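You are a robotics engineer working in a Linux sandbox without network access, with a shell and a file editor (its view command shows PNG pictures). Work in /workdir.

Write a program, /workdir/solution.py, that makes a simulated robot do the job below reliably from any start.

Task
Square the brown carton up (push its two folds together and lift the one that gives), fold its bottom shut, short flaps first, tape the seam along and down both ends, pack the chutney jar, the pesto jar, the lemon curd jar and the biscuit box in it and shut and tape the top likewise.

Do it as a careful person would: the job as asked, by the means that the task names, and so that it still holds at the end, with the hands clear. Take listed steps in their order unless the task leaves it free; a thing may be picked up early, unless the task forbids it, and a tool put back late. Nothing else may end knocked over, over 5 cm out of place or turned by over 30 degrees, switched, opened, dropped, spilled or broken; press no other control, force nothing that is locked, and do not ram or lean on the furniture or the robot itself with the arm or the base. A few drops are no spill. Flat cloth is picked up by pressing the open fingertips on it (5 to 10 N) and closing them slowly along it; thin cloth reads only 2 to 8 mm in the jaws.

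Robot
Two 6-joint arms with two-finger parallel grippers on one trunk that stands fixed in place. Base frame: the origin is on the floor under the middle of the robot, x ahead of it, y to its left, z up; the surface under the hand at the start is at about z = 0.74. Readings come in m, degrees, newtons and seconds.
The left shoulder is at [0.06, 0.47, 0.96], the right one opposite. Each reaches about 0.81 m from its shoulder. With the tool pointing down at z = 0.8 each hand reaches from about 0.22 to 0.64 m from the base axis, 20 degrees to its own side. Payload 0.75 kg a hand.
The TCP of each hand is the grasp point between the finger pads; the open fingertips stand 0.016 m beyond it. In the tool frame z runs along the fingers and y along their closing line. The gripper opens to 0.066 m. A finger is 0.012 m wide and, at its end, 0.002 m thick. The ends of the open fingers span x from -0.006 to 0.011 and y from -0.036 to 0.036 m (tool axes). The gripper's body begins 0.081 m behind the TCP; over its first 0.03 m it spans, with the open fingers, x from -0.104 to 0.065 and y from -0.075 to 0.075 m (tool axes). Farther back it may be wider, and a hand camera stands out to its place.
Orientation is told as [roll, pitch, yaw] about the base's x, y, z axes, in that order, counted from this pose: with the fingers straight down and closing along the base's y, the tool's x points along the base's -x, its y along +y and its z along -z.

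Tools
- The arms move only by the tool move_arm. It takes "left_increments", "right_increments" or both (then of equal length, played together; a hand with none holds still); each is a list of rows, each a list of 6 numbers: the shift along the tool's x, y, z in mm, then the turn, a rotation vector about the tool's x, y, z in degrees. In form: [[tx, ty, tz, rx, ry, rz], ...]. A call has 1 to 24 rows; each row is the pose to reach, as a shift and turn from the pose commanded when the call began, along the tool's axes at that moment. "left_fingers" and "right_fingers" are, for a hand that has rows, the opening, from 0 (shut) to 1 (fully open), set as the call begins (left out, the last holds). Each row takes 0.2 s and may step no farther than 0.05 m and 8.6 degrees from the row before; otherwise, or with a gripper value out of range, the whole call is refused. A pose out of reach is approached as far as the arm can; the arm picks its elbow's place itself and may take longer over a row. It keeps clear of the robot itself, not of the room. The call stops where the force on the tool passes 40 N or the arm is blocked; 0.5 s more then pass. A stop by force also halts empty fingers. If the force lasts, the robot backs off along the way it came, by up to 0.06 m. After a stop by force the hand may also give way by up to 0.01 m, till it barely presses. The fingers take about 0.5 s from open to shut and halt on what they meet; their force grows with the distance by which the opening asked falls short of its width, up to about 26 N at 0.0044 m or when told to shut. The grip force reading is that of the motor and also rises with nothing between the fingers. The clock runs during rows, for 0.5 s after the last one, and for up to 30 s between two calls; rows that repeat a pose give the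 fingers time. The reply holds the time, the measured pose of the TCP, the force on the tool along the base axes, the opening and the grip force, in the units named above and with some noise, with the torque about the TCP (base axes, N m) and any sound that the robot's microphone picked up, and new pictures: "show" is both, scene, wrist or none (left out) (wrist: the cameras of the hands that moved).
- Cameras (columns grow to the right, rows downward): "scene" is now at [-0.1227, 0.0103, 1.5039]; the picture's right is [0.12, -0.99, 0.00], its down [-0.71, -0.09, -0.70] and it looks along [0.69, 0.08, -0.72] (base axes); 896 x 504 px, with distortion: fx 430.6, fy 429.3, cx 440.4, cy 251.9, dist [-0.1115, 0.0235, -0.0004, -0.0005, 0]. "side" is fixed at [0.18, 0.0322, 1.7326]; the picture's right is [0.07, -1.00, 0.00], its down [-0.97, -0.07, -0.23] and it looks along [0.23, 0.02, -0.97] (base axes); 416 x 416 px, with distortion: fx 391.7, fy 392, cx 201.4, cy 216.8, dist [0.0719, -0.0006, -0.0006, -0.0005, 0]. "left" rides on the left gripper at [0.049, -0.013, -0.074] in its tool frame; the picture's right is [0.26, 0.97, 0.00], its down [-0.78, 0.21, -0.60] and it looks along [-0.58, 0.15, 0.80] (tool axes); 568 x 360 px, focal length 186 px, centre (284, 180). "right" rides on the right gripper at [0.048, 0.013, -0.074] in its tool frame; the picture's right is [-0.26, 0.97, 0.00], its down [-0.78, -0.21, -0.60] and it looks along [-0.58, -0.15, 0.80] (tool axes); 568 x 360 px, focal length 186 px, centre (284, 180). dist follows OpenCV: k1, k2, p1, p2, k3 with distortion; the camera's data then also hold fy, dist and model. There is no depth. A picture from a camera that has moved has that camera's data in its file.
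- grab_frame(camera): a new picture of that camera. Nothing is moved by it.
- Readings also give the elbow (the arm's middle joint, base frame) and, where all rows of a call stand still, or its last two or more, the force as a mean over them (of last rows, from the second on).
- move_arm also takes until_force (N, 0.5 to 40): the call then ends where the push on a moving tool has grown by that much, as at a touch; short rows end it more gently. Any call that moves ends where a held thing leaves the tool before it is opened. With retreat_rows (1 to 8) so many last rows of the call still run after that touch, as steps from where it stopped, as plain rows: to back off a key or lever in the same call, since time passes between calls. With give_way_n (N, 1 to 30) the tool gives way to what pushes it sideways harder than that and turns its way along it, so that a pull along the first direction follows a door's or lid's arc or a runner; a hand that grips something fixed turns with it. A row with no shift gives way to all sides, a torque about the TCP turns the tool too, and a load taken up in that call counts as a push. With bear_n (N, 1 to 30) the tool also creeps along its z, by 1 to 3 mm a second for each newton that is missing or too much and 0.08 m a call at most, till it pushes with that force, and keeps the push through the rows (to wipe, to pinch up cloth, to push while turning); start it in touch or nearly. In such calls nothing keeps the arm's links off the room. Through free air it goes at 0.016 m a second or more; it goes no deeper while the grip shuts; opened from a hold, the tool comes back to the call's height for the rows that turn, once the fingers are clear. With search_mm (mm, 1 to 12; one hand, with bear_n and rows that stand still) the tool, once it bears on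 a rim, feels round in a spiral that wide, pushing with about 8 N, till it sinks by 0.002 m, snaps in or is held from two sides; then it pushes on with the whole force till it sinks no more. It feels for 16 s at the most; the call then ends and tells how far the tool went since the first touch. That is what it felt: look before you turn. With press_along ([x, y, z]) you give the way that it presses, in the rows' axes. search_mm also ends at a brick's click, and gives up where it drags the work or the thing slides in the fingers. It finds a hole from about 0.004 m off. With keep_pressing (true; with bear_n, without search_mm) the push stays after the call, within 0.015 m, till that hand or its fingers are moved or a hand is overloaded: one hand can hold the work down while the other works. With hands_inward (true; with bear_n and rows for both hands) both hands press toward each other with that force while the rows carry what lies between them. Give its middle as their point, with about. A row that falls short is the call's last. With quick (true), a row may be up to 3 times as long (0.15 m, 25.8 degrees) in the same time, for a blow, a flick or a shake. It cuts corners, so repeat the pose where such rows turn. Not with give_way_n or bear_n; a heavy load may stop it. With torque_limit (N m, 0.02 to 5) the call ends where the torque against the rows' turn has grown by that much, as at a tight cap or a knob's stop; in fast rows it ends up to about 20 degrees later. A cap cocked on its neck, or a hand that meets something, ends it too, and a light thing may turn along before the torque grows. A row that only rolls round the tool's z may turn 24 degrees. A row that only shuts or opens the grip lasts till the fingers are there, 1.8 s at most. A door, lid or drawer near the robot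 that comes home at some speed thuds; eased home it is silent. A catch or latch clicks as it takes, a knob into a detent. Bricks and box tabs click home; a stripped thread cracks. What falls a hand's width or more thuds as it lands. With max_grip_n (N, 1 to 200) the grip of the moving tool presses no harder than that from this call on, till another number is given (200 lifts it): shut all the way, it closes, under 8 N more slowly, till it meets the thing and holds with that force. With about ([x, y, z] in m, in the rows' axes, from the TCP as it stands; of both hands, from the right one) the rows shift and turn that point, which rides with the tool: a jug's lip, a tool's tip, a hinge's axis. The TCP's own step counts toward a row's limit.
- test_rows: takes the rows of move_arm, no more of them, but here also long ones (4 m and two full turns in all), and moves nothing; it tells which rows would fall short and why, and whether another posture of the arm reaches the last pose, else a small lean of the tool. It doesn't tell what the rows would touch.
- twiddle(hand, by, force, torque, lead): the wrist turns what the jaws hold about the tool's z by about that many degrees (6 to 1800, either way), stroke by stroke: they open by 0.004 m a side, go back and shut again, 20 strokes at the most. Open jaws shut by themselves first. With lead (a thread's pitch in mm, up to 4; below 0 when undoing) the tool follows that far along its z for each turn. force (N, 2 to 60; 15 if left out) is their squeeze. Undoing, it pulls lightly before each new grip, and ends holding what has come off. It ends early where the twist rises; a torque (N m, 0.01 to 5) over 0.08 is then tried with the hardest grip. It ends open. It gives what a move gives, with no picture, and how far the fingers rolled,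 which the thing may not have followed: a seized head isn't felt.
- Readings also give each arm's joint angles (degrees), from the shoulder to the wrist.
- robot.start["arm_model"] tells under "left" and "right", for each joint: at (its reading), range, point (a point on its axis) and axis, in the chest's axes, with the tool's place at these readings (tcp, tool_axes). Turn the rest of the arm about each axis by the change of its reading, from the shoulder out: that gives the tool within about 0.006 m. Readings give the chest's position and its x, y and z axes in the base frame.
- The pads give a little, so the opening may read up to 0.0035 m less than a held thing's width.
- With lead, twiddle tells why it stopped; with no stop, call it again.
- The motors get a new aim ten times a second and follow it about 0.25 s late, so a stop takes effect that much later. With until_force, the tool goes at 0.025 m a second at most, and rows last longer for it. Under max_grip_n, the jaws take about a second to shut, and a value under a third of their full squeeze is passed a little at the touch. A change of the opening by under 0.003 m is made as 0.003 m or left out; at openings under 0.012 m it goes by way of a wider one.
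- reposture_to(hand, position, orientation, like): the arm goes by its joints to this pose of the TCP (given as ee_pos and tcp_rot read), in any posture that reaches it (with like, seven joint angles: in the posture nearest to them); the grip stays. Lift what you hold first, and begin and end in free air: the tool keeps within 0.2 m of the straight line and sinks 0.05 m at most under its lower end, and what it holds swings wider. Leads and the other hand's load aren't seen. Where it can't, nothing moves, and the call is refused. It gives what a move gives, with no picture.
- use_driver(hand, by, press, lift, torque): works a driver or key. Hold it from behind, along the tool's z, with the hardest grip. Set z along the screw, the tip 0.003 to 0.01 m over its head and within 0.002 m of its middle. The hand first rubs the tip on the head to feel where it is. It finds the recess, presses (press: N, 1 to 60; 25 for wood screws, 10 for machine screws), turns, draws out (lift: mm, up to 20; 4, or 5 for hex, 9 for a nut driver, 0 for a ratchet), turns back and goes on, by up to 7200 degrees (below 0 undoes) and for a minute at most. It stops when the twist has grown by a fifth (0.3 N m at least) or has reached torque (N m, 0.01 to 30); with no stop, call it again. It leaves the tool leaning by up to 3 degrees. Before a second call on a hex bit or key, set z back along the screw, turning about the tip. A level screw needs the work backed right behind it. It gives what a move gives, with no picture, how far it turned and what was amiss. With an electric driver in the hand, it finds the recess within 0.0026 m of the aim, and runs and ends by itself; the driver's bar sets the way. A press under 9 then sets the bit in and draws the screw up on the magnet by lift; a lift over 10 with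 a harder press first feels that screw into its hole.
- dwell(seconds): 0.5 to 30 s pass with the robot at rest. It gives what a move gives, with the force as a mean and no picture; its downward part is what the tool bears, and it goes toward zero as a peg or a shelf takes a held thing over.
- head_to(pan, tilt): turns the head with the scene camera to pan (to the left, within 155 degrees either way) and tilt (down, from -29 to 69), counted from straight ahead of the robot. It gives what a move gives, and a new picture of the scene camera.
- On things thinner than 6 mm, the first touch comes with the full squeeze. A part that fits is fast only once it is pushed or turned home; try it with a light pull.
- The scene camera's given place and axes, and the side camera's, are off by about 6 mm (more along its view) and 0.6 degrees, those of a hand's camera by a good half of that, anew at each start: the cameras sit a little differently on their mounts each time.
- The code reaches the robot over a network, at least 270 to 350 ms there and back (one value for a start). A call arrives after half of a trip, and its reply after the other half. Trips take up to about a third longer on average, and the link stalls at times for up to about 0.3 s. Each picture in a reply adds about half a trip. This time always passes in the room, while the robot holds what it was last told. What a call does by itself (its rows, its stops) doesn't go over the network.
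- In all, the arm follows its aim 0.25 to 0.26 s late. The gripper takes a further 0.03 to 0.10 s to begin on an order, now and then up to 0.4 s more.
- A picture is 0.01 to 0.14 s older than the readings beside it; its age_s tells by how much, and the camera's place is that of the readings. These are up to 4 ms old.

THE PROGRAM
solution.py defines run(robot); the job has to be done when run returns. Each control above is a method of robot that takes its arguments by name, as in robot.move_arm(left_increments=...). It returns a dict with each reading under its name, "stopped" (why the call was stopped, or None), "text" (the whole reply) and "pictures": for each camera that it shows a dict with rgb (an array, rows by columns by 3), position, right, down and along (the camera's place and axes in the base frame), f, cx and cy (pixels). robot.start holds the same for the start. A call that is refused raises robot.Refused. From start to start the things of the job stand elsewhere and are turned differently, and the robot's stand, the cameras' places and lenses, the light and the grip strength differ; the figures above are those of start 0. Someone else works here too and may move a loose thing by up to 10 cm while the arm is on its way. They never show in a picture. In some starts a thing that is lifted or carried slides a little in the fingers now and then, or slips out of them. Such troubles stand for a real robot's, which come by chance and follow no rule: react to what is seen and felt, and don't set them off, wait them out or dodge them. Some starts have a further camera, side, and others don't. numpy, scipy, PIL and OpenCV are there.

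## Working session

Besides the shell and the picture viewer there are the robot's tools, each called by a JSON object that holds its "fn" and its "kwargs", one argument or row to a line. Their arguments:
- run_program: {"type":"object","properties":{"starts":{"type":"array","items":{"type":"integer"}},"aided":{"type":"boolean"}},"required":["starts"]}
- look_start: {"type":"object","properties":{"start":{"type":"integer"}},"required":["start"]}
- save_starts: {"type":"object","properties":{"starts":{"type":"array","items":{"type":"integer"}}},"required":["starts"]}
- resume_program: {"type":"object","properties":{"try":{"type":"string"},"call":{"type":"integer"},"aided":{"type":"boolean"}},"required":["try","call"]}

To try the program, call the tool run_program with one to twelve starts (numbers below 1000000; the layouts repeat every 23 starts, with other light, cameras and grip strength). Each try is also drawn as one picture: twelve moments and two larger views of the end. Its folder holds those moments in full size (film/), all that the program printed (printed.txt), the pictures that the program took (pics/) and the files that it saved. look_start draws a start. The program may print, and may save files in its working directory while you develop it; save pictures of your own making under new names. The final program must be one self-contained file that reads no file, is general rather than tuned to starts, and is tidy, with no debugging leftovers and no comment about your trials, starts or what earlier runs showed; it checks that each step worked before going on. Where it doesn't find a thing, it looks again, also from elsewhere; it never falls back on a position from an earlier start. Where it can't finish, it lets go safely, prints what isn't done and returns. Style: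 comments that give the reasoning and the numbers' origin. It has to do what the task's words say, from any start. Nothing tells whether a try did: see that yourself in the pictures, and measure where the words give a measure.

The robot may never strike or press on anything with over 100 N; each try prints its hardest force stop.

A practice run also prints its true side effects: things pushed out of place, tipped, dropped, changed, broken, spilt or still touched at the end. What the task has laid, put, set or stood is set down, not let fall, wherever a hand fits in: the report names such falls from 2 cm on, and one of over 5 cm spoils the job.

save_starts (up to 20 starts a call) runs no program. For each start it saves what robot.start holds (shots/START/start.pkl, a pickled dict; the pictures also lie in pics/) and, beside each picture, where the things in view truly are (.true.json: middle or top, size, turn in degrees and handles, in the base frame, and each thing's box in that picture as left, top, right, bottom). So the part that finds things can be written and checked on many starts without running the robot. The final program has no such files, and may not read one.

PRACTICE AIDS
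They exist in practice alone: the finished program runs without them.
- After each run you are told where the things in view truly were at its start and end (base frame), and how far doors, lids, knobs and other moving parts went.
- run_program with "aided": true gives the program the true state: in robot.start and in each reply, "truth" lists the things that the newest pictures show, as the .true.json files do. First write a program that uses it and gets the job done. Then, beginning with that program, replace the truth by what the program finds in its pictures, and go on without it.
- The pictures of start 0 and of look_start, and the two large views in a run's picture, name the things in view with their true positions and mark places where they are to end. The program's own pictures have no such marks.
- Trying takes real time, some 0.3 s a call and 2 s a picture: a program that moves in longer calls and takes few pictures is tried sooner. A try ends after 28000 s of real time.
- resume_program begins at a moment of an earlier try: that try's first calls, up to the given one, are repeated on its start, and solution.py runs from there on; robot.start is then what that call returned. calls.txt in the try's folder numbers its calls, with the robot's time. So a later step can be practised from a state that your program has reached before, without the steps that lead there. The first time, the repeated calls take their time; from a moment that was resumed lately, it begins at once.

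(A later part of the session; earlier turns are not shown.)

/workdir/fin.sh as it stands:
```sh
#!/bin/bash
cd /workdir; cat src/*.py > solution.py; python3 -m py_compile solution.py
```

{"fn": "resume_program", "kwargs": {
  "try": "143_start262",
  "call": 229,
  "aided": true
}}

```text
start 262: the program ran to its end; ended at 1051 s after 471 calls; force stops 0; side effects: none; picture: runs/151_start262/film.png
truly, at the start (base frame, m): chutney jar middle [0.39, 0.106, 0.778], turned -92.0 degrees; brown carton inside top [0.483, -0.125, 0.818], turned -117.0 degrees; pesto jar middle [0.469, 0.115, 0.778], turned -83.0 degrees; lemon curd jar middle [0.549, 0.123, 0.778], turned -74.0 degrees; biscuit box middle [0.628, 0.132, 0.774], turned -84.0 degrees; brown carton back bottom flap middle [0.375, -0.238, 0.751], turned to 0.0 degrees (shut 90.0, open 0.0); brown carton front bottom flap middle [0.444, -0.105, 0.742], turned to 0.0 degrees (shut 90.0, open 0.0); brown carton left bottom flap middle [0.459, -0.084, 0.748], turned to 0.0 degrees (shut 90.0, open 0.0); brown carton back wall middle [0.454, -0.279, 0.751], turned to 178.0 degrees (shut 90.0, open 0.0); brown carton left wall middle [0.535, -0.123, 0.748], turned to 2.0 degrees (shut 90.0, open 0.0); pantry tray middle [0.517, 0.12, 0.746], turned -84.0 degrees; brown carton back top flap middle [0.533, -0.319, 0.751], turned to 0.0 degrees (shut 90.0, open 0.0); brown carton left top flap middle [0.61, -0.162, 0.748], turned to 0.0 degrees (shut 90.0, open 0.0); brown carton front top flap middle [0.602, -0.186, 0.742], turned to 0.0 degrees (shut 90.0, open 0.0)
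truly, at the end (base frame, m): brown carton middle [0.436, -0.053, 0.866], turned 146.0 degrees; chutney jar middle [0.39, 0.106, 0.778], turned -92.0 degrees; brown carton inside top [0.393, -0.116, 0.911], turned 146.0 degrees; pesto jar middle [0.469, 0.115, 0.778], turned -83.0 degrees; lemon curd jar middle [0.549, 0.123, 0.778], turned -74.0 degrees; biscuit box middle [0.628, 0.132, 0.774], turned -84.0 degrees; brown carton back bottom flap middle [0.366, -0.145, 0.917], turned to 90.2 degrees (shut 90.0, open 0.0); brown carton back wall middle [0.344, -0.176, 0.866], turned to 92.6 degrees (shut 90.0, open 0.0); brown carton left bottom flap middle [0.444, -0.149, 0.913], turned to 90.0 degrees (shut 90.0, open 0.0); brown carton right bottom flap middle [0.337, -0.08, 0.913], turned to 90.0 degrees (shut 90.0, open 0.0); brown carton front bottom flap middle [0.415, -0.085, 0.917], turned to 90.3 degrees (shut 90.0, open 0.0); brown carton left wall middle [0.474, -0.172, 0.866], turned to 87.4 degrees (shut 90.0, open 0.0); brown carton right wall middle [0.306, -0.057, 0.866], turned to 87.4 degrees (shut 90.0, open 0.0); brown carton back top flap middle [0.344, -0.175, 0.778], turned to 1.1 degrees (shut 90.0, open 0.0); brown carton left top flap middle [0.475, -0.173, 0.782], turned to -1.0 degrees (shut 90.0, open 0.0); brown carton right top flap middle [0.307, -0.057, 0.782], turned to 0.3 degrees (shut 90.0, open 0.0)
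truly, parts that move: brown carton back bottom flap turns from 90 (shut) to 0 (open) degrees: 0 at the start, -19.5 to 90.3 on the way, 90.2 at the end; brown carton front bottom flap turns from 90 (shut) to 0 (open) degrees: 0 at the start, -54.7 to 90.3 on the way, 90.3 at the end; brown carton left bottom flap turns from 90 (shut) to 0 (open) degrees: 0 at the start, 0 to 98.8 on the way, 90 at the end; brown carton back wall turns from 90 (shut) to 0 (open) degrees: 178 at the start, 45 to 178 on the way, 92.6 at the end; brown carton left wall turns from 90 (shut) to 0 (open) degrees: 2 at the start, 2 to 135 on the way, 87.4 at the end; brown carton back top flap turns from 90 (shut) to 0 (open) degrees: 0 at the start, -1 to 5.9 on the way, 1.1 at the end; brown carton left top flap turns from 90 (shut) to 0 (open) degrees: 0 at the start, -1.2 to 0 on the way, -1 at the end; brown carton front top flap turns from 90 (shut) to 0 (open) degrees: 0 at the start, -3.5 to 3 on the way, 1.8 at the end
the tube gives way as its short flaps are pushed
While shutting and taping the bottom: the tube gives way as its short flaps are pushed.
ALL DONE
```

```bash
cd /workdir && cat runs/151_start262/printed.txt && grep -n "\*\*\|mark\|==" runs/151_start262/log.txt | head -40; cat L; grep -c . runs/151_start262/log.txt; cut -c1-170 runs/151_start262/log.txt | head -70
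```

```text
the tube gives way as its short flaps are pushed
While shutting and taping the bottom: the tube gives way as its short flaps are pushed.
ALL DONE
1:== fold_short_flaps' call 268 t 400
5:** 309 the tube gives way as its short flaps are pushed first:2631 fold_short_flaps:1612
6:== let_go call 309 t 439
8:== square_up' call 317 t 453
13:== fold_flaps' call 385 t 534
18:== fold_short_flaps'' call 409 t 575
24:** 508 While shutting and taping the bottom: the tube gives way as its short flaps are pushed. seal:2057 fold_flaps:1731 fold_short_flaps:1612
25:== let_go' call 508 t 669
27:== square_up'' call 516 t 682
32:== fold_flaps'' call 552 t 724
33:== fold_short_flaps''' call 552 t 724
39:== fold_left_flap' call 597 t 771
42:== fold_right_flap' call 616 t 797
49:== take_gun' call 654 t 853
51:== lay_tape' call 669 t 883
66:== check_tape' call 731 t 1037
71:** 736 ALL DONE
72:== end call 736 t 1047
#!/bin/bash
# L [run-prefix] [grep pattern]
r=${1:-$(ls /workdir/runs | sort | tail -1 | cut -c1-3)}
for d in /workdir/runs/$r*/; do echo "---- $(basename $d)"; grep -E -- "${2:-.}" $d/log.txt | tail -${N:-200} | cut -c1-${W:-190}; done; date +%H:%M
73
== fold_short_flaps' call 268 t 400
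#269 fold_short_flaps:1589 sh(89) T (392 -110 866) yaw 148 tilt 0 c80 u(14 15 -2 -12) | d(1 -4 -2) r(-0 0 -0) c-0 u(4 1 0 0)
#276 check_unmoved:1503 sh(84) T (392 -110 866) yaw 148 tilt 0 c80 u(14 15 -2 -12) | d(2 -3 -2) r(-0 0 -0) c-0 u(4 1 -0 -0)
#309 fold_short_flaps:1610 sh(48 90 30) x3 T (387 -150 866) yaw 167 tilt 0 c62 u(17 31 -7 -19) | d(-27 13 -2) r(-0 0 -0) c26 u(13 -4 0 7)
** 309 the tube gives way as its short flaps are pushed first:2631 fold_short_flaps:1612
== let_go call 309 t 439
#317 seal:2049 sh(90) T (387 -150 866) yaw 167 tilt 0 c62 u(17 31 -7 -19) | d(3 -3 -3) r(-0 0 -0) c-0 u(13 1 -0 -0)
== square_up' call 317 t 453
#319 take_flaps:1513 sh(93) T (387 -150 866) yaw 167 tilt 0 c62 u(17 31 -7 -19) | d(3 -4 -3) r(-0 0 -0) c-0 u(13 1 -0 -0)
#327 lift_standing_tube:1366 sh(85) T (321 -129 878) yaw -136 tilt 8 c69 u(17 31 -7 -19) | d(4 -4 -5) r(-0 0 -0) c0 u(12 1 0 -1)
#364 set_down:1409 sh(84) T (375 -114 877) yaw 149 tilt 8 c88 u(17 24 -7 -13) | d(-7 0 12) r(-0 -1 -1) c-4 u(12 7 7 7)
#385 set_down:1415 sh(93) T (392 -103 866) yaw 148 tilt 0 c88 u(17 24 -4 -13) | d(1 -3 -1) r(-0 0 0) c-1 u(12 1 -0 0)
== fold_flaps' call 385 t 534
#387 take_flaps:1513 sh(91) T (392 -103 866) yaw 148 tilt 0 c88 u(17 24 -4 -13) | d(1 -3 -1) r(-0 0 -0) c-1 u(12 1 -0 1)
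#397 loosen:1545 sh(90) T (392 -106 866) yaw 149 tilt 0 c86 u(17 25 -4 -13) | d(1 -3 -1) r(-0 0 -0) c-0 u(12 1 0 0)
#399 take_flaps:1513 sh(93) T (392 -106 866) yaw 149 tilt 0 c86 u(17 25 -4 -13) | d(1 -3 -1) r(-0 0 -0) c-0 u(12 1 1 0)
#409 loosen:1545 sh(90) T (397 -103 866) yaw 151 tilt 0 c83 u(17 25 -4 -13) | d(1 -4 -1) r(-0 0 0) c-1 u(0 1 1 -0)
== fold_short_flaps'' call 409 t 575
#410 fold_short_flaps:1589 sh(90) T (397 -103 866) yaw 151 tilt 0 c83 u(17 25 -4 -13) | d(1 -4 -2) r(-0 -0 0) c-1 u(0 1 2 -0)
#415 check_unmoved:1503 sh(87) T (397 -103 866) yaw 151 tilt 0 c83 u(17 25 -4 -13) | d(2 -4 -2) r(-0 0 0) c-0 u(0 1 1 0)
#446 fold_short_flaps:1610 sh(78) T (409 -124 866) yaw 152 tilt 0 c80 u(29 42 -7 -20) | d(1 -2 -2) r(-0 0 -0) c0 u(1 1 4 1)
#477 fold_short_flaps:1610 sh(81) T (417 -138 866) yaw 153 tilt 0 c81 u(35 46 -7 -20) | d(-0 -4 -2) r(0 0 0) c-0 u(-5 1 4 -1)
#508 fold_short_flaps:1610 sh(86) T (427 -155 866) yaw 153 tilt 0 c81 u(36 46 -7 -20) | d(0 -3 -2) r(0 0 0) c-0 u(-6 1 1 -0)
** 508 While shutting and taping the bottom: the tube gives way as its short flaps are pushed. seal:2057 fold_flaps:1731 fold_short_flaps:1612
== let_go' call 508 t 669
#516 seal:2049 sh(89) T (427 -155 866) yaw 153 tilt 0 c81 u(36 46 -7 -20) | d(1 -3 -2) r(0 -0 0) c0 u(14 1 1 -1)
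== square_up'' call 516 t 682
#518 take_flaps:1513 sh(93) T (427 -155 866) yaw 153 tilt 0 c81 u(36 46 -7 -20) | d(1 -3 -2) r(0 0 0) c-0 u(14 1 1 -1)
#526 lift_standing_tube:1366 sh(85) T (325 -127 876) yaw -149 tilt 7 c81 u(36 46 -7 -20) | d(1 -4 -3) r(-1 0 -0) c1 u(12 1 -0 0)
#531 set_down:1409 sh(82) T (383 -120 878) yaw 148 tilt 8 c81 u(36 46 -7 -20) | d(-1 -0 8) r(-1 2 1) c-1 u(12 1 7 10)
#552 set_down:1415 sh(93) T (383 -102 866) yaw 147 tilt 0 c82 u(35 46 -4 -20) | d(-1 -3 -1) r(-0 0 0) c-1 u(13 6 0 -0)
== fold_flaps'' call 552 t 724
== fold_short_flaps''' call 552 t 724
#553 fold_short_flaps:1589 sh(94) T (383 -102 866) yaw 147 tilt 0 c82 u(35 46 -4 -20) | d(-1 -3 -1) r(-0 1 0) c-1 u(13 10 -0 -0)
#558 check_unmoved:1503 sh(90) T (383 -102 866) yaw 147 tilt 0 c82 u(35 46 -4 -20) | d(-0 -3 -2) r(-0 1 0) c-1 u(13 13 -0 -0)
#573 fold_short_flaps:1599 sh(89) T (389 -110 866) yaw 146 tilt 0 c88 u(107 91 -7 -20) | d(0 -2 -1) r(-0 0 -0) c0 u(-7 -2 0 1)
#576 fold_short_flaps:1610 sh(90) T (390 -110 866) yaw 146 tilt 0 c88 u(58 51 -7 -20) | d(-0 -3 -1) r(0 0 0) c-1 u(-6 -1 1 -0)
#589 fold_short_flaps:1599 sh(88) T (389 -110 866) yaw 146 tilt 0 c88 u(112 93 -7 -20) | d(1 -2 -2) r(-0 0 -0) c0 u(-12 -2 0 1)
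== fold_left_flap' call 597 t 771
#598 fold_left_flap:1646 sh(91) T (389 -111 866) yaw 146 tilt 0 c88 u(96 97 -7 -20) | d(0 -3 -2) r(0 0 0) c-0 u(-6 -8 1 -0)
#611 fold_left_flap:1660 sh(92) T (388 -114 866) yaw 145 tilt 0 c87 u(98 99 -7 65) | d(1 -3 -2) r(0 0 0) c-0 u(-8 -10 1 -1)
== fold_right_flap' call 616 t 797
#619 take_flaps:1513 sh(90) T (387 -116 866) yaw 145 tilt 0 c87 u(90 90 -7 90) | d(1 -3 -3) r(0 0 0) c0 u(0 -6 1 1)
#629 loosen:1545 sh(87) T (386 -117 866) yaw 145 tilt 0 c87 u(90 90 -15 90) | d(2 -3 -3) r(0 0 0) c0 u(0 -9 1 0)
#630 fold_right_flap:1673 sh(89) T (386 -117 866) yaw 145 tilt 0 c87 u(90 90 -15 90) | d(2 -3 -3) r(0 0 0) c0 u(0 -12 1 0)
#639 fold_right_flap:1685 sh(95) T (389 -113 866) yaw 145 tilt 0 c87 u(90 90 38 90) | d(1 -4 -3) r(-0 0 0) c-0 u(0 -13 1 1)
#644 hold_seam:1701 sh(93) T (388 -115 866) yaw 145 tilt 0 c87 u(90 90 90 90) | d(2 -4 -3) r(-0 0 0) c-0 u(0 -14 -0 1)
#654 hold_seam:1722 sh(95) T (387 -117 866) yaw 145 tilt 0 c87 u(90 90 90 90) l(0 -1 6 -1) | d(3 -4 -3) r(-0 0 0) c-0 u(0 -3 -1 1)
== take_gun' call 654 t 853
#668 gun i 47 47 47 tool(4 -4 -3) seat 49.7 -10.7 gap 21.8
== lay_tape' call 669 t 883
#670 lay_tape:1936 sh(94) T (386 -118 866) yaw 145 tilt 0 c87 u(90 90 90 90) l(0 -1 6 -2) | d(4 -4 -3) r(0 0 -0) c-0 u(0 -2 -1 1)
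#673 seat 50.6 dz -5 14 113 113 tool(-3 5 -4) seat 50.2 -10.7
  [678] heard: rip
  [686] heard: rip
#690 seat 48.0 dz 1 phi 84 84 84 tool(2 6 3) seat 49.5 -11.6
  [697] heard: rip
  [698] heard: rip
  [701] heard: rip
  [704] heard: rip, rip
  [705] heard: rip
  [706] heard: rip, rip
  [709] heard: rip
  [713] heard: rip
  [718] heard: snap
== check_tape' call 731 t 1037
#732 check_tape:2033 sh(91) T (389 -114 866) yaw 145 tilt 0 c87 u(90 90 90 90) | d(3 -4 -3) r(-0 0 0) c-0 u(0 -0 -0 -1)
  tape #733 (35 23 18 16 15 17 19 28 36 43)
  tape #733 (73 65)
  tape #735 (27 19)
```

View /workdir/runs/151_start262/film.png

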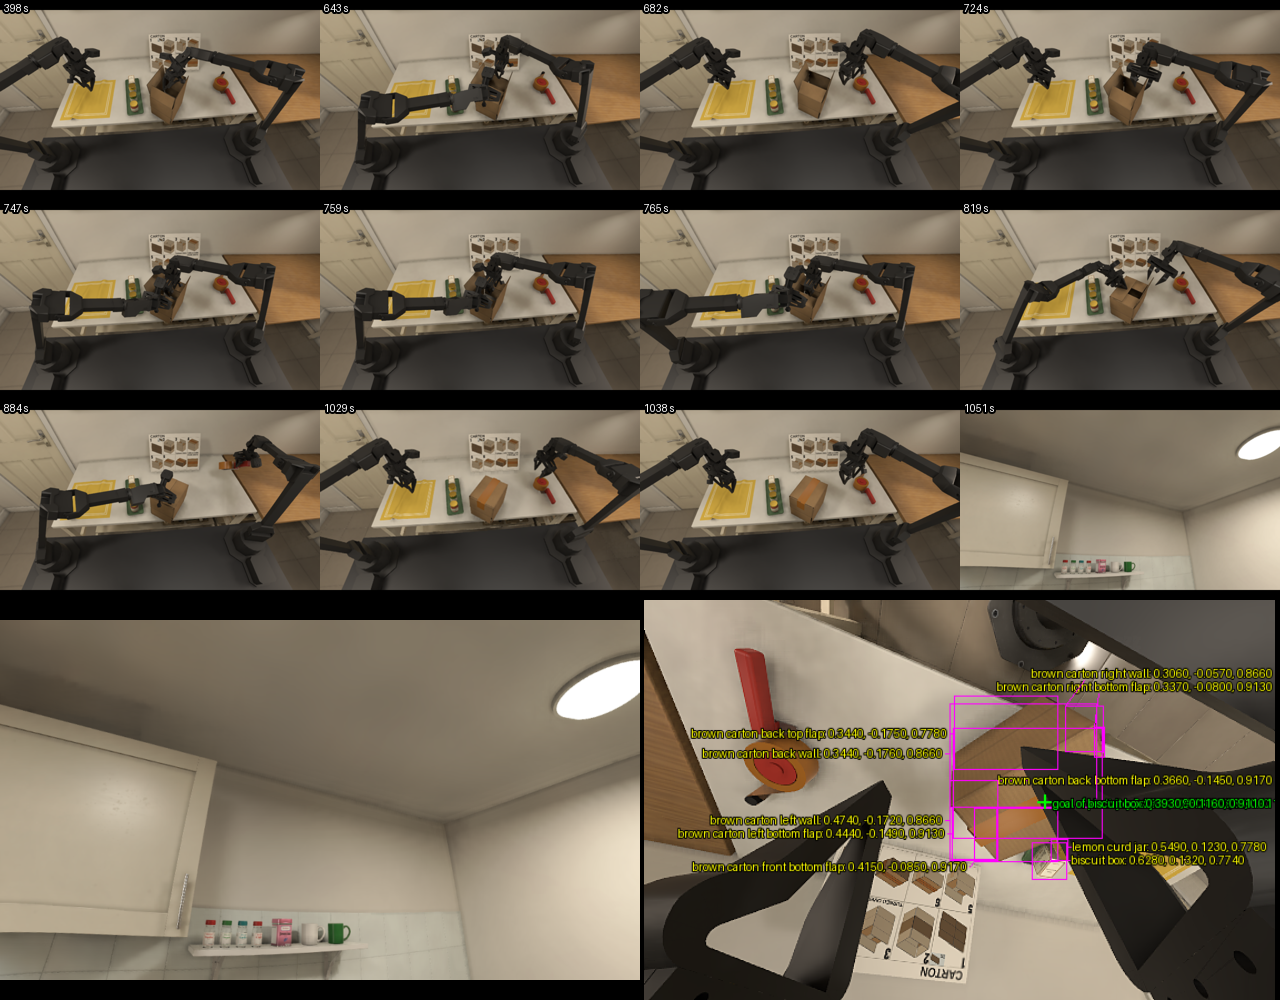

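```bash
cd /workdir
./fin.sh && cp solution.py old/solution_152.py && rm -rf old/src_152 && cp -r src old/src_152 && wc -l solution.py && python3 -m pyflakes solution.py 2>&1 | head; grep -n "open(\|pickle\|truth\|import " solution.py | head -20; awk 'length>130' solution.py | wc -l
```

```text
2463 solution.py
python3.13: No module named pyflakes
16:import collections
17:import contextlib
18:import functools
19:import itertools
20:import re
21:import warnings
23:import cv2
24:import numpy as np
25:from scipy import ndimage, optimize
26:from scipy.spatial.transform import Rotation
1225:def pop_open(job, attempt):
1285:            pop_open(job, attempt)
0
```

{"fn": "run_program", "kwargs": {
  "starts": [278,279,280,281,282,283,284,285,286,287,288,289],
  "aided": false
}}

```text
start 278: the program ran to its end; ended at 1402 s after 736 calls; force stops 0; side effects: none; picture: runs/152_start278/film.png
truly, at the start (base frame, m): brown carton middle [0.429, -0.182, 0.742], turned -73.0 degrees; chutney jar middle [0.392, 0.156, 0.778], turned -81.0 degrees; brown carton inside top [0.386, -0.195, 0.818], turned -73.0 degrees; pesto jar middle [0.468, 0.179, 0.778], turned -72.0 degrees; lemon curd jar middle [0.545, 0.202, 0.778], turned -63.0 degrees; biscuit box middle [0.622, 0.225, 0.774], turned -73.0 degrees; brown carton left bottom flap middle [0.34, -0.183, 0.748], turned to 0.0 degrees (shut 90.0, open 0.0); brown carton left wall middle [0.421, -0.158, 0.748], turned to 2.0 degrees (shut 90.0, open 0.0); brown carton front bottom flap middle [0.344, -0.208, 0.742], turned to 0.0 degrees (shut 90.0, open 0.0); brown carton left top flap middle [0.502, -0.132, 0.748], turned to 0.0 degrees (shut 90.0, open 0.0); brown carton front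 top flap middle [0.513, -0.155, 0.742], turned to 0.0 degrees (shut 90.0, open 0.0); brown carton back bottom flap middle [0.389, -0.351, 0.751], turned to 0.0 degrees (shut 90.0, open 0.0); brown carton back wall middle [0.473, -0.325, 0.751], turned to 178.0 degrees (shut 90.0, open 0.0); brown carton back top flap middle [0.558, -0.298, 0.751], turned to 0.0 degrees (shut 90.0, open 0.0); pantry tray middle [0.514, 0.193, 0.746], turned -73.0 degrees
truly, at the end (base frame, m): brown carton middle [0.379, -0.054, 0.792], turned -33.0 degrees; chutney jar middle [0.402, -0.142, 0.782], turned -121.0 degrees; pesto jar middle [0.334, -0.161, 0.781], turned -174.0 degrees; lemon curd jar middle [0.27, -0.124, 0.782], turned -170.0 degrees; biscuit box middle [0.341, -0.081, 0.777], turned -121.0 degrees; brown carton back top flap middle [0.322, -0.154, 0.843], turned to 90.2 degrees (shut 90.0, open 0.0); brown carton right top flap middle [0.393, -0.156, 0.839], turned to 90.0 degrees (shut 90.0, open 0.0); brown carton back wall middle [0.301, -0.186, 0.792], turned to 92.5 degrees (shut 90.0, open 0.0); brown carton left top flap middle [0.287, -0.084, 0.839], turned to 90.0 degrees (shut 90.0, open 0.0); brown carton front top flap middle [0.358, -0.086, 0.843], turned to 90.3 degrees (shut 90.0, open 0.0); brown carton right wall middle [0.426, -0.175, 0.792], turned to 87.5 degrees (shut 90.0, open 0.0); brown carton left wall middle [0.254, -0.065, 0.792], turned to 87.5 degrees (shut 90.0, open 0.0); brown carton back bottom flap middle [0.322, -0.154, 0.742], turned to 90.0 degrees (shut 90.0, open 0.0); brown carton left bottom flap middle [0.287, -0.084, 0.745], turned to 89.7 degrees (shut 90.0, open 0.0); brown carton front bottom flap middle [0.358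, -0.086, 0.742], turned to 90.0 degrees (shut 90.0, open 0.0); pantry tray middle [0.514, 0.193, 0.746], turned -73.0 degrees
truly, parts that move: brown carton left bottom flap turns from 90 (shut) to 0 (open) degrees: 0 at the start, -1.1 to 98.7 on the way, 89.7 at the end; brown carton left wall turns from 90 (shut) to 0 (open) degrees: 2 at the start, 2 to 135 on the way, 87.5 at the end; brown carton front bottom flap turns from 90 (shut) to 0 (open) degrees: 0 at the start, -54.7 to 90.3 on the way, 90 at the end; brown carton left top flap turns from 90 (shut) to 0 (open) degrees: 0 at the start, -30.9 to 106.3 on the way, 90 at the end; brown carton front top flap turns from 90 (shut) to 0 (open) degrees: 0 at the start, -51.5 to 90.3 on the way, 90.3 at the end; brown carton back bottom flap turns from 90 (shut) to 0 (open) degrees: 0 at the start, -14.8 to 90.3 on the way, 90 at the end; brown carton back wall turns from 90 (shut) to 0 (open) degrees: 178 at the start, 45 to 178 on the way, 92.5 at the end; brown carton back top flap turns from 90 (shut) to 0 (open) degrees: 0 at the start, -54.4 to 90.3 on the way, 90.2 at the end
The carton is packed, shut and taped.

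start 279: the program ran to its end; ended at 1370 s after 749 calls; force stops 0; side effects: none; picture: runs/152_start279/film.png
truly, at the start (base frame, m): brown carton middle [0.434, -0.184, 0.742], turned -57.0 degrees; chutney jar middle [0.54, 0.041, 0.778], turned 55.0 degrees; brown carton inside top [0.397, -0.208, 0.818], turned -57.0 degrees; pesto jar middle [0.469, 0.077, 0.778], turned 64.0 degrees; lemon curd jar middle [0.397, 0.114, 0.778], turned 73.0 degrees; biscuit box middle [0.326, 0.15, 0.774], turned 63.0 degrees; pantry tray middle [0.426, 0.099, 0.746], turned 63.0 degrees; brown carton left bottom flap middle [0.349, -0.21, 0.748], turned to 0.0 degrees (shut 90.0, open 0.0); brown carton front bottom flap middle [0.36, -0.233, 0.742], turned to 0.0 degrees (shut 90.0, open 0.0); brown carton left wall middle [0.421, -0.163, 0.748], turned to 2.0 degrees (shut 90.0, open 0.0); brown carton left top flap middle [0.492, -0.117, 0.748], turned to 0.0 degrees (shut 90.0, open 0.0); brown carton front top flap middle [0.509, -0.135, 0.742], turned to 0.0 degrees (shut 90.0, open 0.0); yellow napkin middle [0.471, 0.449, 0.742], its own corners [[0.65, 0.273, 0.74], [0.65, 0.627, 0.74], [0.29, 0.623, 0.74], [0.29, 0.274, 0.74]], 100% lying open; brown carton back bottom flap middle [0.442, -0.358, 0.751], turned to 0.0 degrees (shut 90.0, open 0.0); brown carton back wall middle [0.516, -0.31, 0.751], turned to 178.0 degrees (shut 90.0, open 0.0)
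truly, at the end (base frame, m): brown carton middle [0.369, -0.052, 0.792], turned -32.0 degrees; chutney jar middle [0.269, -0.117, 0.782], turned 2.0 degrees; brown carton inside top [0.329, -0.118, 0.748], turned -32.0 degrees; pesto jar middle [0.329, -0.16, 0.781], turned 2.0 degrees; lemon curd jar middle [0.392, -0.135, 0.782], turned 55.0 degrees; biscuit box middle [0.333, -0.08, 0.777], turned 61.0 degrees; brown carton back top flap middle [0.314, -0.154, 0.843], turned to 90.2 degrees (shut 90.0, open 0.0); brown carton right top flap middle [0.385, -0.154, 0.839], turned to 90.0 degrees (shut 90.0, open 0.0); brown carton back wall middle [0.294, -0.186, 0.792], turned to 92.5 degrees (shut 90.0, open 0.0); brown carton left top flap middle [0.278, -0.085, 0.839], turned to 90.0 degrees (shut 90.0, open 0.0); brown carton front top flap middle [0.349, -0.085, 0.843], turned to 90.3 degrees (shut 90.0, open 0.0); brown carton right wall middle [0.418, -0.173, 0.792], turned to 87.5 degrees (shut 90.0, open 0.0); brown carton left wall middle [0.245, -0.066, 0.792], turned to 87.5 degrees (shut 90.0, open 0.0); brown carton back bottom flap middle [0.314, -0.154, 0.742], turned to 90.0 degrees (shut 90.0, open 0.0); brown carton left bottom flap middle [0.278, -0.085, 0.745], turned to 89.7 degrees (shut 90.0, open 0.0); brown carton front bottom flap middle [0.349, -0.085, 0.742], turned to 90.0 degrees (shut 90.0, open 0.0)
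truly, parts that move: brown carton left bottom flap turns from 90 (shut) to 0 (open) degrees: 0 at the start, -3.2 to 95.7 on the way, 89.7 at the end; brown carton front bottom flap turns from 90 (shut) to 0 (open) degrees: 0 at the start, -56.7 to 90.3 on the way, 90 at the end; brown carton left wall turns from 90 (shut) to 0 (open) degrees: 2 at the start, 2 to 135 on the way, 87.5 at the end; brown carton left top flap turns from 90 (shut) to 0 (open) degrees: 0 at the start, -31.1 to 107 on the way, 90 at the end; brown carton front top flap turns from 90 (shut) to 0 (open) degrees: 0 at the start, -53.9 to 90.3 on the way, 90.3 at the end; brown carton back bottom flap turns from 90 (shut) to 0 (open) degrees: 0 at the start, -15.2 to 90.3 on the way, 90 at the end; brown carton back wall turns from 90 (shut) to 0 (open) degrees: 178 at the start, 45 to 178 on the way, 92.5 at the end; brown carton back top flap turns from 90 (shut) to 0 (open) degrees: 0 at the start, -53.8 to 90.3 on the way, 90.2 at the end
While packing: stopped in row 6 (left hand): the held thing left the tool.
The carton is packed, shut and taped.

start 280: the program ran to its end; ended at 1355 s after 721 calls; force stops 0; side effects: none; picture: runs/152_start280/film.png
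truly, at the start (base frame, m): chutney jar middle [0.547, 0.175, 0.778], turned 80.0 degrees; brown carton inside top [0.461, -0.113, 0.818], turned -112.0 degrees; pesto jar middle [0.467, 0.177, 0.778], turned 89.0 degrees; lemon curd jar middle [0.387, 0.18, 0.778], turned 98.0 degrees; biscuit box middle [0.307, 0.183, 0.774], turned 88.0 degrees; brown carton front bottom flap middle [0.42, -0.096, 0.742], turned to 0.0 degrees (shut 90.0, open 0.0); brown carton left bottom flap middle [0.433, -0.074, 0.748], turned to 0.0 degrees (shut 90.0, open 0.0); brown carton back bottom flap middle [0.363, -0.235, 0.751], turned to 0.0 degrees (shut 90.0, open 0.0); brown carton left wall middle [0.512, -0.106, 0.748], turned to 2.0 degrees (shut 90.0, open 0.0); brown carton back wall middle [0.446, -0.268, 0.751], turned to 178.0 degrees (shut 90.0, open 0.0); pantry tray middle [0.419, 0.179, 0.746], turned 88.0 degrees; brown carton left top flap middle [0.59, -0.138, 0.748], turned to 0.0 degrees (shut 90.0, open 0.0); brown carton front top flap middle [0.584, -0.163, 0.742], turned to 0.0 degrees (shut 90.0, open 0.0); brown carton back top flap middle [0.528, -0.302, 0.751], turned to 0.0 degrees (shut 90.0, open 0.0); red tape gun middle [0.466, -0.51, 0.769], turned 0.0 degrees; leaflet middle [0.806, -0.18, 0.873], turned -90.0 degrees
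truly, at the end (base frame, m): brown carton middle [0.374, -0.058, 0.792], turned -33.0 degrees; chutney jar middle [0.266, -0.122, 0.782], turned -26.0 degrees; brown carton inside top [0.332, -0.122, 0.748], turned -33.0 degrees; pesto jar middle [0.327, -0.164, 0.78], turned -15.0 degrees; brown carton back top flap middle [0.316, -0.158, 0.843], turned to 90.2 degrees (shut 90.0, open 0.0); brown carton right top flap middle [0.387, -0.16, 0.839], turned to 90.0 degrees (shut 90.0, open 0.0); brown carton back wall middle [0.295, -0.19, 0.792], turned to 92.5 degrees (shut 90.0, open 0.0); brown carton left top flap middle [0.282, -0.088, 0.839], turned to 90.0 degrees (shut 90.0, open 0.0); brown carton front top flap middle [0.353, -0.09, 0.843], turned to 90.3 degrees (shut 90.0, open 0.0); brown carton left wall middle [0.249, -0.068, 0.792], turned to 87.5 degrees (shut 90.0, open 0.0); brown carton back bottom flap middle [0.316, -0.158, 0.742], turned to 90.0 degrees (shut 90.0, open 0.0); pantry tray middle [0.419, 0.179, 0.746], turned 88.0 degrees; brown carton left bottom flap middle [0.282, -0.088, 0.745], turned to 89.7 degrees (shut 90.0, open 0.0); brown carton front bottom flap middle [0.353, -0.09, 0.742], turned to 90.0 degrees (shut 90.0, open 0.0); red tape gun middle [0.478, -0.509, 0.769], turned 1.0 degrees; yellow napkin middle [0.471, 0.499, 0.742], its own corners [[0.65, 0.323, 0.74], [0.651, 0.676, 0.74], [0.29, 0.673, 0.74], [0.29, 0.324, 0.74]], 100% lying open
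truly, parts that move: brown carton front bottom flap turns from 90 (shut) to 0 (open) degrees: 0 at the start, -54.3 to 90.3 on the way, 90 at the end; brown carton left bottom flap turns from 90 (shut) to 0 (open) degrees: 0 at the start, -0.5 to 98.9 on the way, 89.7 at the end; brown carton back bottom flap turns from 90 (shut) to 0 (open) degrees: 0 at the start, -13.7 to 90.3 on the way, 90 at the end; brown carton left wall turns from 90 (shut) to 0 (open) degrees: 2 at the start, 2 to 135 on the way, 87.5 at the end; brown carton back wall turns from 90 (shut) to 0 (open) degrees: 178 at the start, 45 to 178 on the way, 92.5 at the end; brown carton left top flap turns from 90 (shut) to 0 (open) degrees: 0 at the start, -27.9 to 107.9 on the way, 90 at the end; brown carton front top flap turns from 90 (shut) to 0 (open) degrees: 0 at the start, -49.9 to 90.3 on the way, 90.3 at the end; brown carton back top flap turns from 90 (shut) to 0 (open) degrees: 0 at the start, -49.9 to 90.3 on the way, 90.2 at the end
While packing: stopped in row 5 (left hand): the held thing left the tool.
The carton is packed, shut and taped.

start 281: the program ran to its end; ended at 1257 s after 683 calls; force stops 0; side effects: none; picture: runs/152_start281/film.png
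truly, at the start (base frame, m): brown carton middle [0.365, -0.046, 0.742], turned -101.0 degrees; chutney jar middle [0.648, 0.282, 0.778], turned 98.0 degrees; brown carton inside top [0.322, -0.037, 0.818], turned -101.0 degrees; pesto jar middle [0.571, 0.26, 0.778], turned 107.0 degrees; lemon curd jar middle [0.494, 0.237, 0.778], turned 116.0 degrees; biscuit box middle [0.418, 0.215, 0.774], turned 106.0 degrees; brown carton left bottom flap middle [0.287, -0.004, 0.748], turned to 0.0 degrees (shut 90.0, open 0.0); brown carton front bottom flap middle [0.278, -0.028, 0.742], turned to 0.0 degrees (shut 90.0, open 0.0); brown carton left wall middle [0.37, -0.021, 0.748], turned to 2.0 degrees (shut 90.0, open 0.0); brown carton back bottom flap middle [0.249, -0.175, 0.751], turned to 0.0 degrees (shut 90.0, open 0.0); brown carton back wall middle [0.336, -0.193, 0.751], turned to 178.0 degrees (shut 90.0, open 0.0); brown carton left top flap middle [0.454, -0.038, 0.748], turned to 0.0 degrees (shut 90.0, open 0.0); brown carton front top flap middle [0.452, -0.063, 0.742], turned to 0.0 degrees (shut 90.0, open 0.0); pantry tray middle [0.525, 0.246, 0.746], turned 106.0 degrees; brown carton back top flap middle [0.423, -0.21, 0.751], turned to 0.0 degrees (shut 90.0, open 0.0); yellow napkin middle [0.421, 0.549, 0.742], its own corners [[0.6, 0.373, 0.74], [0.601, 0.726, 0.74], [0.24, 0.723, 0.74], [0.24, 0.374, 0.74]], 100% lying open
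truly, at the end (base frame, m): brown carton middle [0.368, -0.05, 0.792], turned -32.0 degrees; chutney jar middle [0.265, -0.115, 0.782], turned -19.0 degrees; brown carton inside top [0.327, -0.115, 0.748], turned -32.0 degrees; pesto jar middle [0.326, -0.155, 0.781], turned -8.0 degrees; lemon curd jar middle [0.392, -0.141, 0.782], turned 65.0 degrees; biscuit box middle [0.334, -0.08, 0.776], turned 60.0 degrees; brown carton back top flap middle [0.311, -0.151, 0.843], turned to 90.2 degrees (shut 90.0, open 0.0); brown carton right top flap middle [0.382, -0.152, 0.839], turned to 90.0 degrees (shut 90.0, open 0.0); brown carton back wall middle [0.291, -0.183, 0.792], turned to 92.6 degrees (shut 90.0, open 0.0); brown carton left top flap middle [0.276, -0.081, 0.839], turned to 90.0 degrees (shut 90.0, open 0.0); brown carton front top flap middle [0.347, -0.083, 0.843], turned to 90.3 degrees (shut 90.0, open 0.0); brown carton right wall middle [0.415, -0.172, 0.792], turned to 87.4 degrees (shut 90.0, open 0.0); brown carton back bottom flap middle [0.311, -0.151, 0.742], turned to 90.0 degrees (shut 90.0, open 0.0); brown carton left wall middle [0.243, -0.062, 0.792], turned to 87.4 degrees (shut 90.0, open 0.0); red tape gun middle [0.393, -0.422, 0.769], turned -8.0 degrees; brown carton left bottom flap middle [0.276, -0.081, 0.745], turned to 89.7 degrees (shut 90.0, open 0.0)
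truly, parts that move: brown carton left bottom flap turns from 90 (shut) to 0 (open) degrees: 0 at the start, -1 to 95.9 on the way, 89.7 at the end; brown carton front bottom flap turns from 90 (shut) to 0 (open) degrees: 0 at the start, -55.7 to 90.3 on the way, 90 at the end; brown carton left wall turns from 90 (shut) to 0 (open) degrees: 2 at the start, 2 to 135 on the way, 87.4 at the end; brown carton back bottom flap turns from 90 (shut) to 0 (open) degrees: 0 at the start, -15.1 to 90.3 on the way, 90 at the end; brown carton back wall turns from 90 (shut) to 0 (open) degrees: 178 at the start, 45 to 178 on the way, 92.6 at the end; brown carton left top flap turns from 90 (shut) to 0 (open) degrees: 0 at the start, -30.9 to 107.3 on the way, 90 at the end; brown carton front top flap turns from 90 (shut) to 0 (open) degrees: 0 at the start, -52.4 to 90.3 on the way, 90.3 at the end; brown carton back top flap turns from 90 (shut) to 0 (open) degrees: 0 at the start, -54.9 to 90.3 on the way, 90.2 at the end
The carton is packed, shut and taped.

start 282: the program ran to its end; ended at 1077 s after 500 calls; force stops 0; side effects: none; picture: runs/152_start282/film.png
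truly, at the start (base frame, m): chutney jar middle [0.434, 0.15, 0.778], turned -102.0 degrees; brown carton inside top [0.447, -0.081, 0.818], turned -82.0 degrees; pesto jar middle [0.514, 0.145, 0.778], turned -93.0 degrees; lemon curd jar middle [0.594, 0.14, 0.778], turned -84.0 degrees; biscuit box middle [0.674, 0.135, 0.774], turned -94.0 degrees; brown carton left bottom flap middle [0.404, -0.062, 0.748], turned to 0.0 degrees (shut 90.0, open 0.0); brown carton front bottom flap middle [0.403, -0.088, 0.742], turned to 0.0 degrees (shut 90.0, open 0.0); brown carton left wall middle [0.488, -0.05, 0.748], turned to 2.0 degrees (shut 90.0, open 0.0); brown carton back bottom flap middle [0.425, -0.236, 0.751], turned to 0.0 degrees (shut 90.0, open 0.0); brown carton back wall middle [0.513, -0.223, 0.751], turned to 178.0 degrees (shut 90.0, open 0.0); brown carton left top flap middle [0.572, -0.037, 0.748], turned to 0.0 degrees (shut 90.0, open 0.0); brown carton front top flap middle [0.579, -0.062, 0.742], turned to 0.0 degrees (shut 90.0, open 0.0); pantry tray middle [0.562, 0.142, 0.746], turned -94.0 degrees; brown carton back top flap middle [0.601, -0.21, 0.751], turned to 0.0 degrees (shut 90.0, open 0.0)
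truly, at the end (base frame, m): brown carton middle [0.398, -0.119, 0.742], turned -94.0 degrees; chutney jar middle [0.434, 0.15, 0.778], turned -102.0 degrees; brown carton inside top [0.353, -0.116, 0.818], turned -94.0 degrees; pesto jar middle [0.514, 0.145, 0.778], turned -93.0 degrees; lemon curd jar middle [0.594, 0.14, 0.778], turned -84.0 degrees; biscuit box middle [0.674, 0.135, 0.774], turned -94.0 degrees; brown carton back bottom flap middle [0.299, -0.262, 0.751], turned to 0.1 degrees (shut 90.0, open 0.0); brown carton back wall middle [0.387, -0.269, 0.751], turned to 178.0 degrees (shut 90.0, open 0.0); brown carton back top flap middle [0.476, -0.275, 0.751], turned to 0.1 degrees (shut 90.0, open 0.0); brown carton front bottom flap middle [0.309, -0.113, 0.742], turned to 0.2 degrees (shut 90.0, open 0.0); brown carton left bottom flap middle [0.315, -0.088, 0.748], turned to 0.2 degrees (shut 90.0, open 0.0); brown carton left wall middle [0.4, -0.094, 0.748], turned to 2.0 degrees (shut 90.0, open 0.0); brown carton front top flap middle [0.486, -0.125, 0.742], turned to 0.0 degrees (shut 90.0, open 0.0); brown carton left top flap middle [0.484, -0.1, 0.748], turned to 0.0 degrees (shut 90.0, open 0.0); pantry tray middle [0.562, 0.142, 0.746], turned -94.0 degrees
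truly, parts that move: brown carton left bottom flap turns from 90 (shut) to 0 (open) degrees: 0 at the start, 0 to 0.5 on the way, 0.2 at the end; brown carton front bottom flap turns from 90 (shut) to 0 (open) degrees: 0 at the start, -0.1 to 0.2 on the way, 0.2 at the end; brown carton left wall turns from 90 (shut) to 0 (open) degrees: 2 at the start, 2 to 2.1 on the way, 2 at the end; brown carton back bottom flap turns from 90 (shut) to 0 (open) degrees: 0 at the start, 0 to 0.1 on the way, 0.1 at the end; brown carton back wall turns from 90 (shut) to 0 (open) degrees: 178 at the start, 178 to 178 on the way, 178 at the end; brown carton left top flap turns from 90 (shut) to 0 (open) degrees: 0 at the start, 0 to 0 on the way, 0 at the end; brown carton front top flap turns from 90 (shut) to 0 (open) degrees: 0 at the start, 0 to 0 on the way, 0 at the end; brown carton back top flap turns from 90 (shut) to 0 (open) degrees: 0 at the start, 0 to 0.1 on the way, 0.1 at the end
While squaring the carton up: the carton does not pop open.
While squaring the carton up: the carton does not pop open.
While squaring the carton up: the carton does not pop open.
While squaring the carton up: the carton does not pop open.
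While squaring the carton up: the carton does not pop open.
While squaring the carton up: the carton does not pop open.
Not done: squaring the carton up, shutting and taping the bottom, turning the carton upright, spreading the top flaps, packing, shutting and taping the top.

start 283: the program ran to its end; ended at 1347 s after 721 calls; force stops 0; side effects: none; picture: runs/152_start283/film.png
truly, at the start (base frame, m): brown carton middle [0.47, -0.186, 0.742], turned -85.0 degrees; chutney jar middle [0.46, 0.131, 0.778], turned -90.0 degrees; brown carton inside top [0.426, -0.19, 0.818], turned -85.0 degrees; pesto jar middle [0.539, 0.142, 0.778], turned -81.0 degrees; lemon curd jar middle [0.619, 0.154, 0.778], turned -72.0 degrees; biscuit box middle [0.698, 0.165, 0.774], turned -82.0 degrees; brown carton left bottom flap middle [0.384, -0.169, 0.748], turned to 0.0 degrees (shut 90.0, open 0.0); brown carton front bottom flap middle [0.382, -0.194, 0.742], turned to 0.0 degrees (shut 90.0, open 0.0); brown carton left wall middle [0.468, -0.161, 0.748], turned to 2.0 degrees (shut 90.0, open 0.0); brown carton back bottom flap middle [0.394, -0.343, 0.751], turned to 0.0 degrees (shut 90.0, open 0.0); brown carton left top flap middle [0.553, -0.154, 0.748], turned to 0.0 degrees (shut 90.0, open 0.0); brown carton back wall middle [0.483, -0.336, 0.751], turned to 178.0 degrees (shut 90.0, open 0.0); brown carton front top flap middle [0.559, -0.179, 0.742], turned to 0.0 degrees (shut 90.0, open 0.0); brown carton back top flap middle [0.571, -0.328, 0.751], turned to 0.0 degrees (shut 90.0, open 0.0); yellow napkin middle [0.521, 0.449, 0.742], its own corners [[0.7, 0.273, 0.74], [0.701, 0.626, 0.74], [0.34, 0.623, 0.74],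 [0.34, 0.274, 0.74]], 100% lying open
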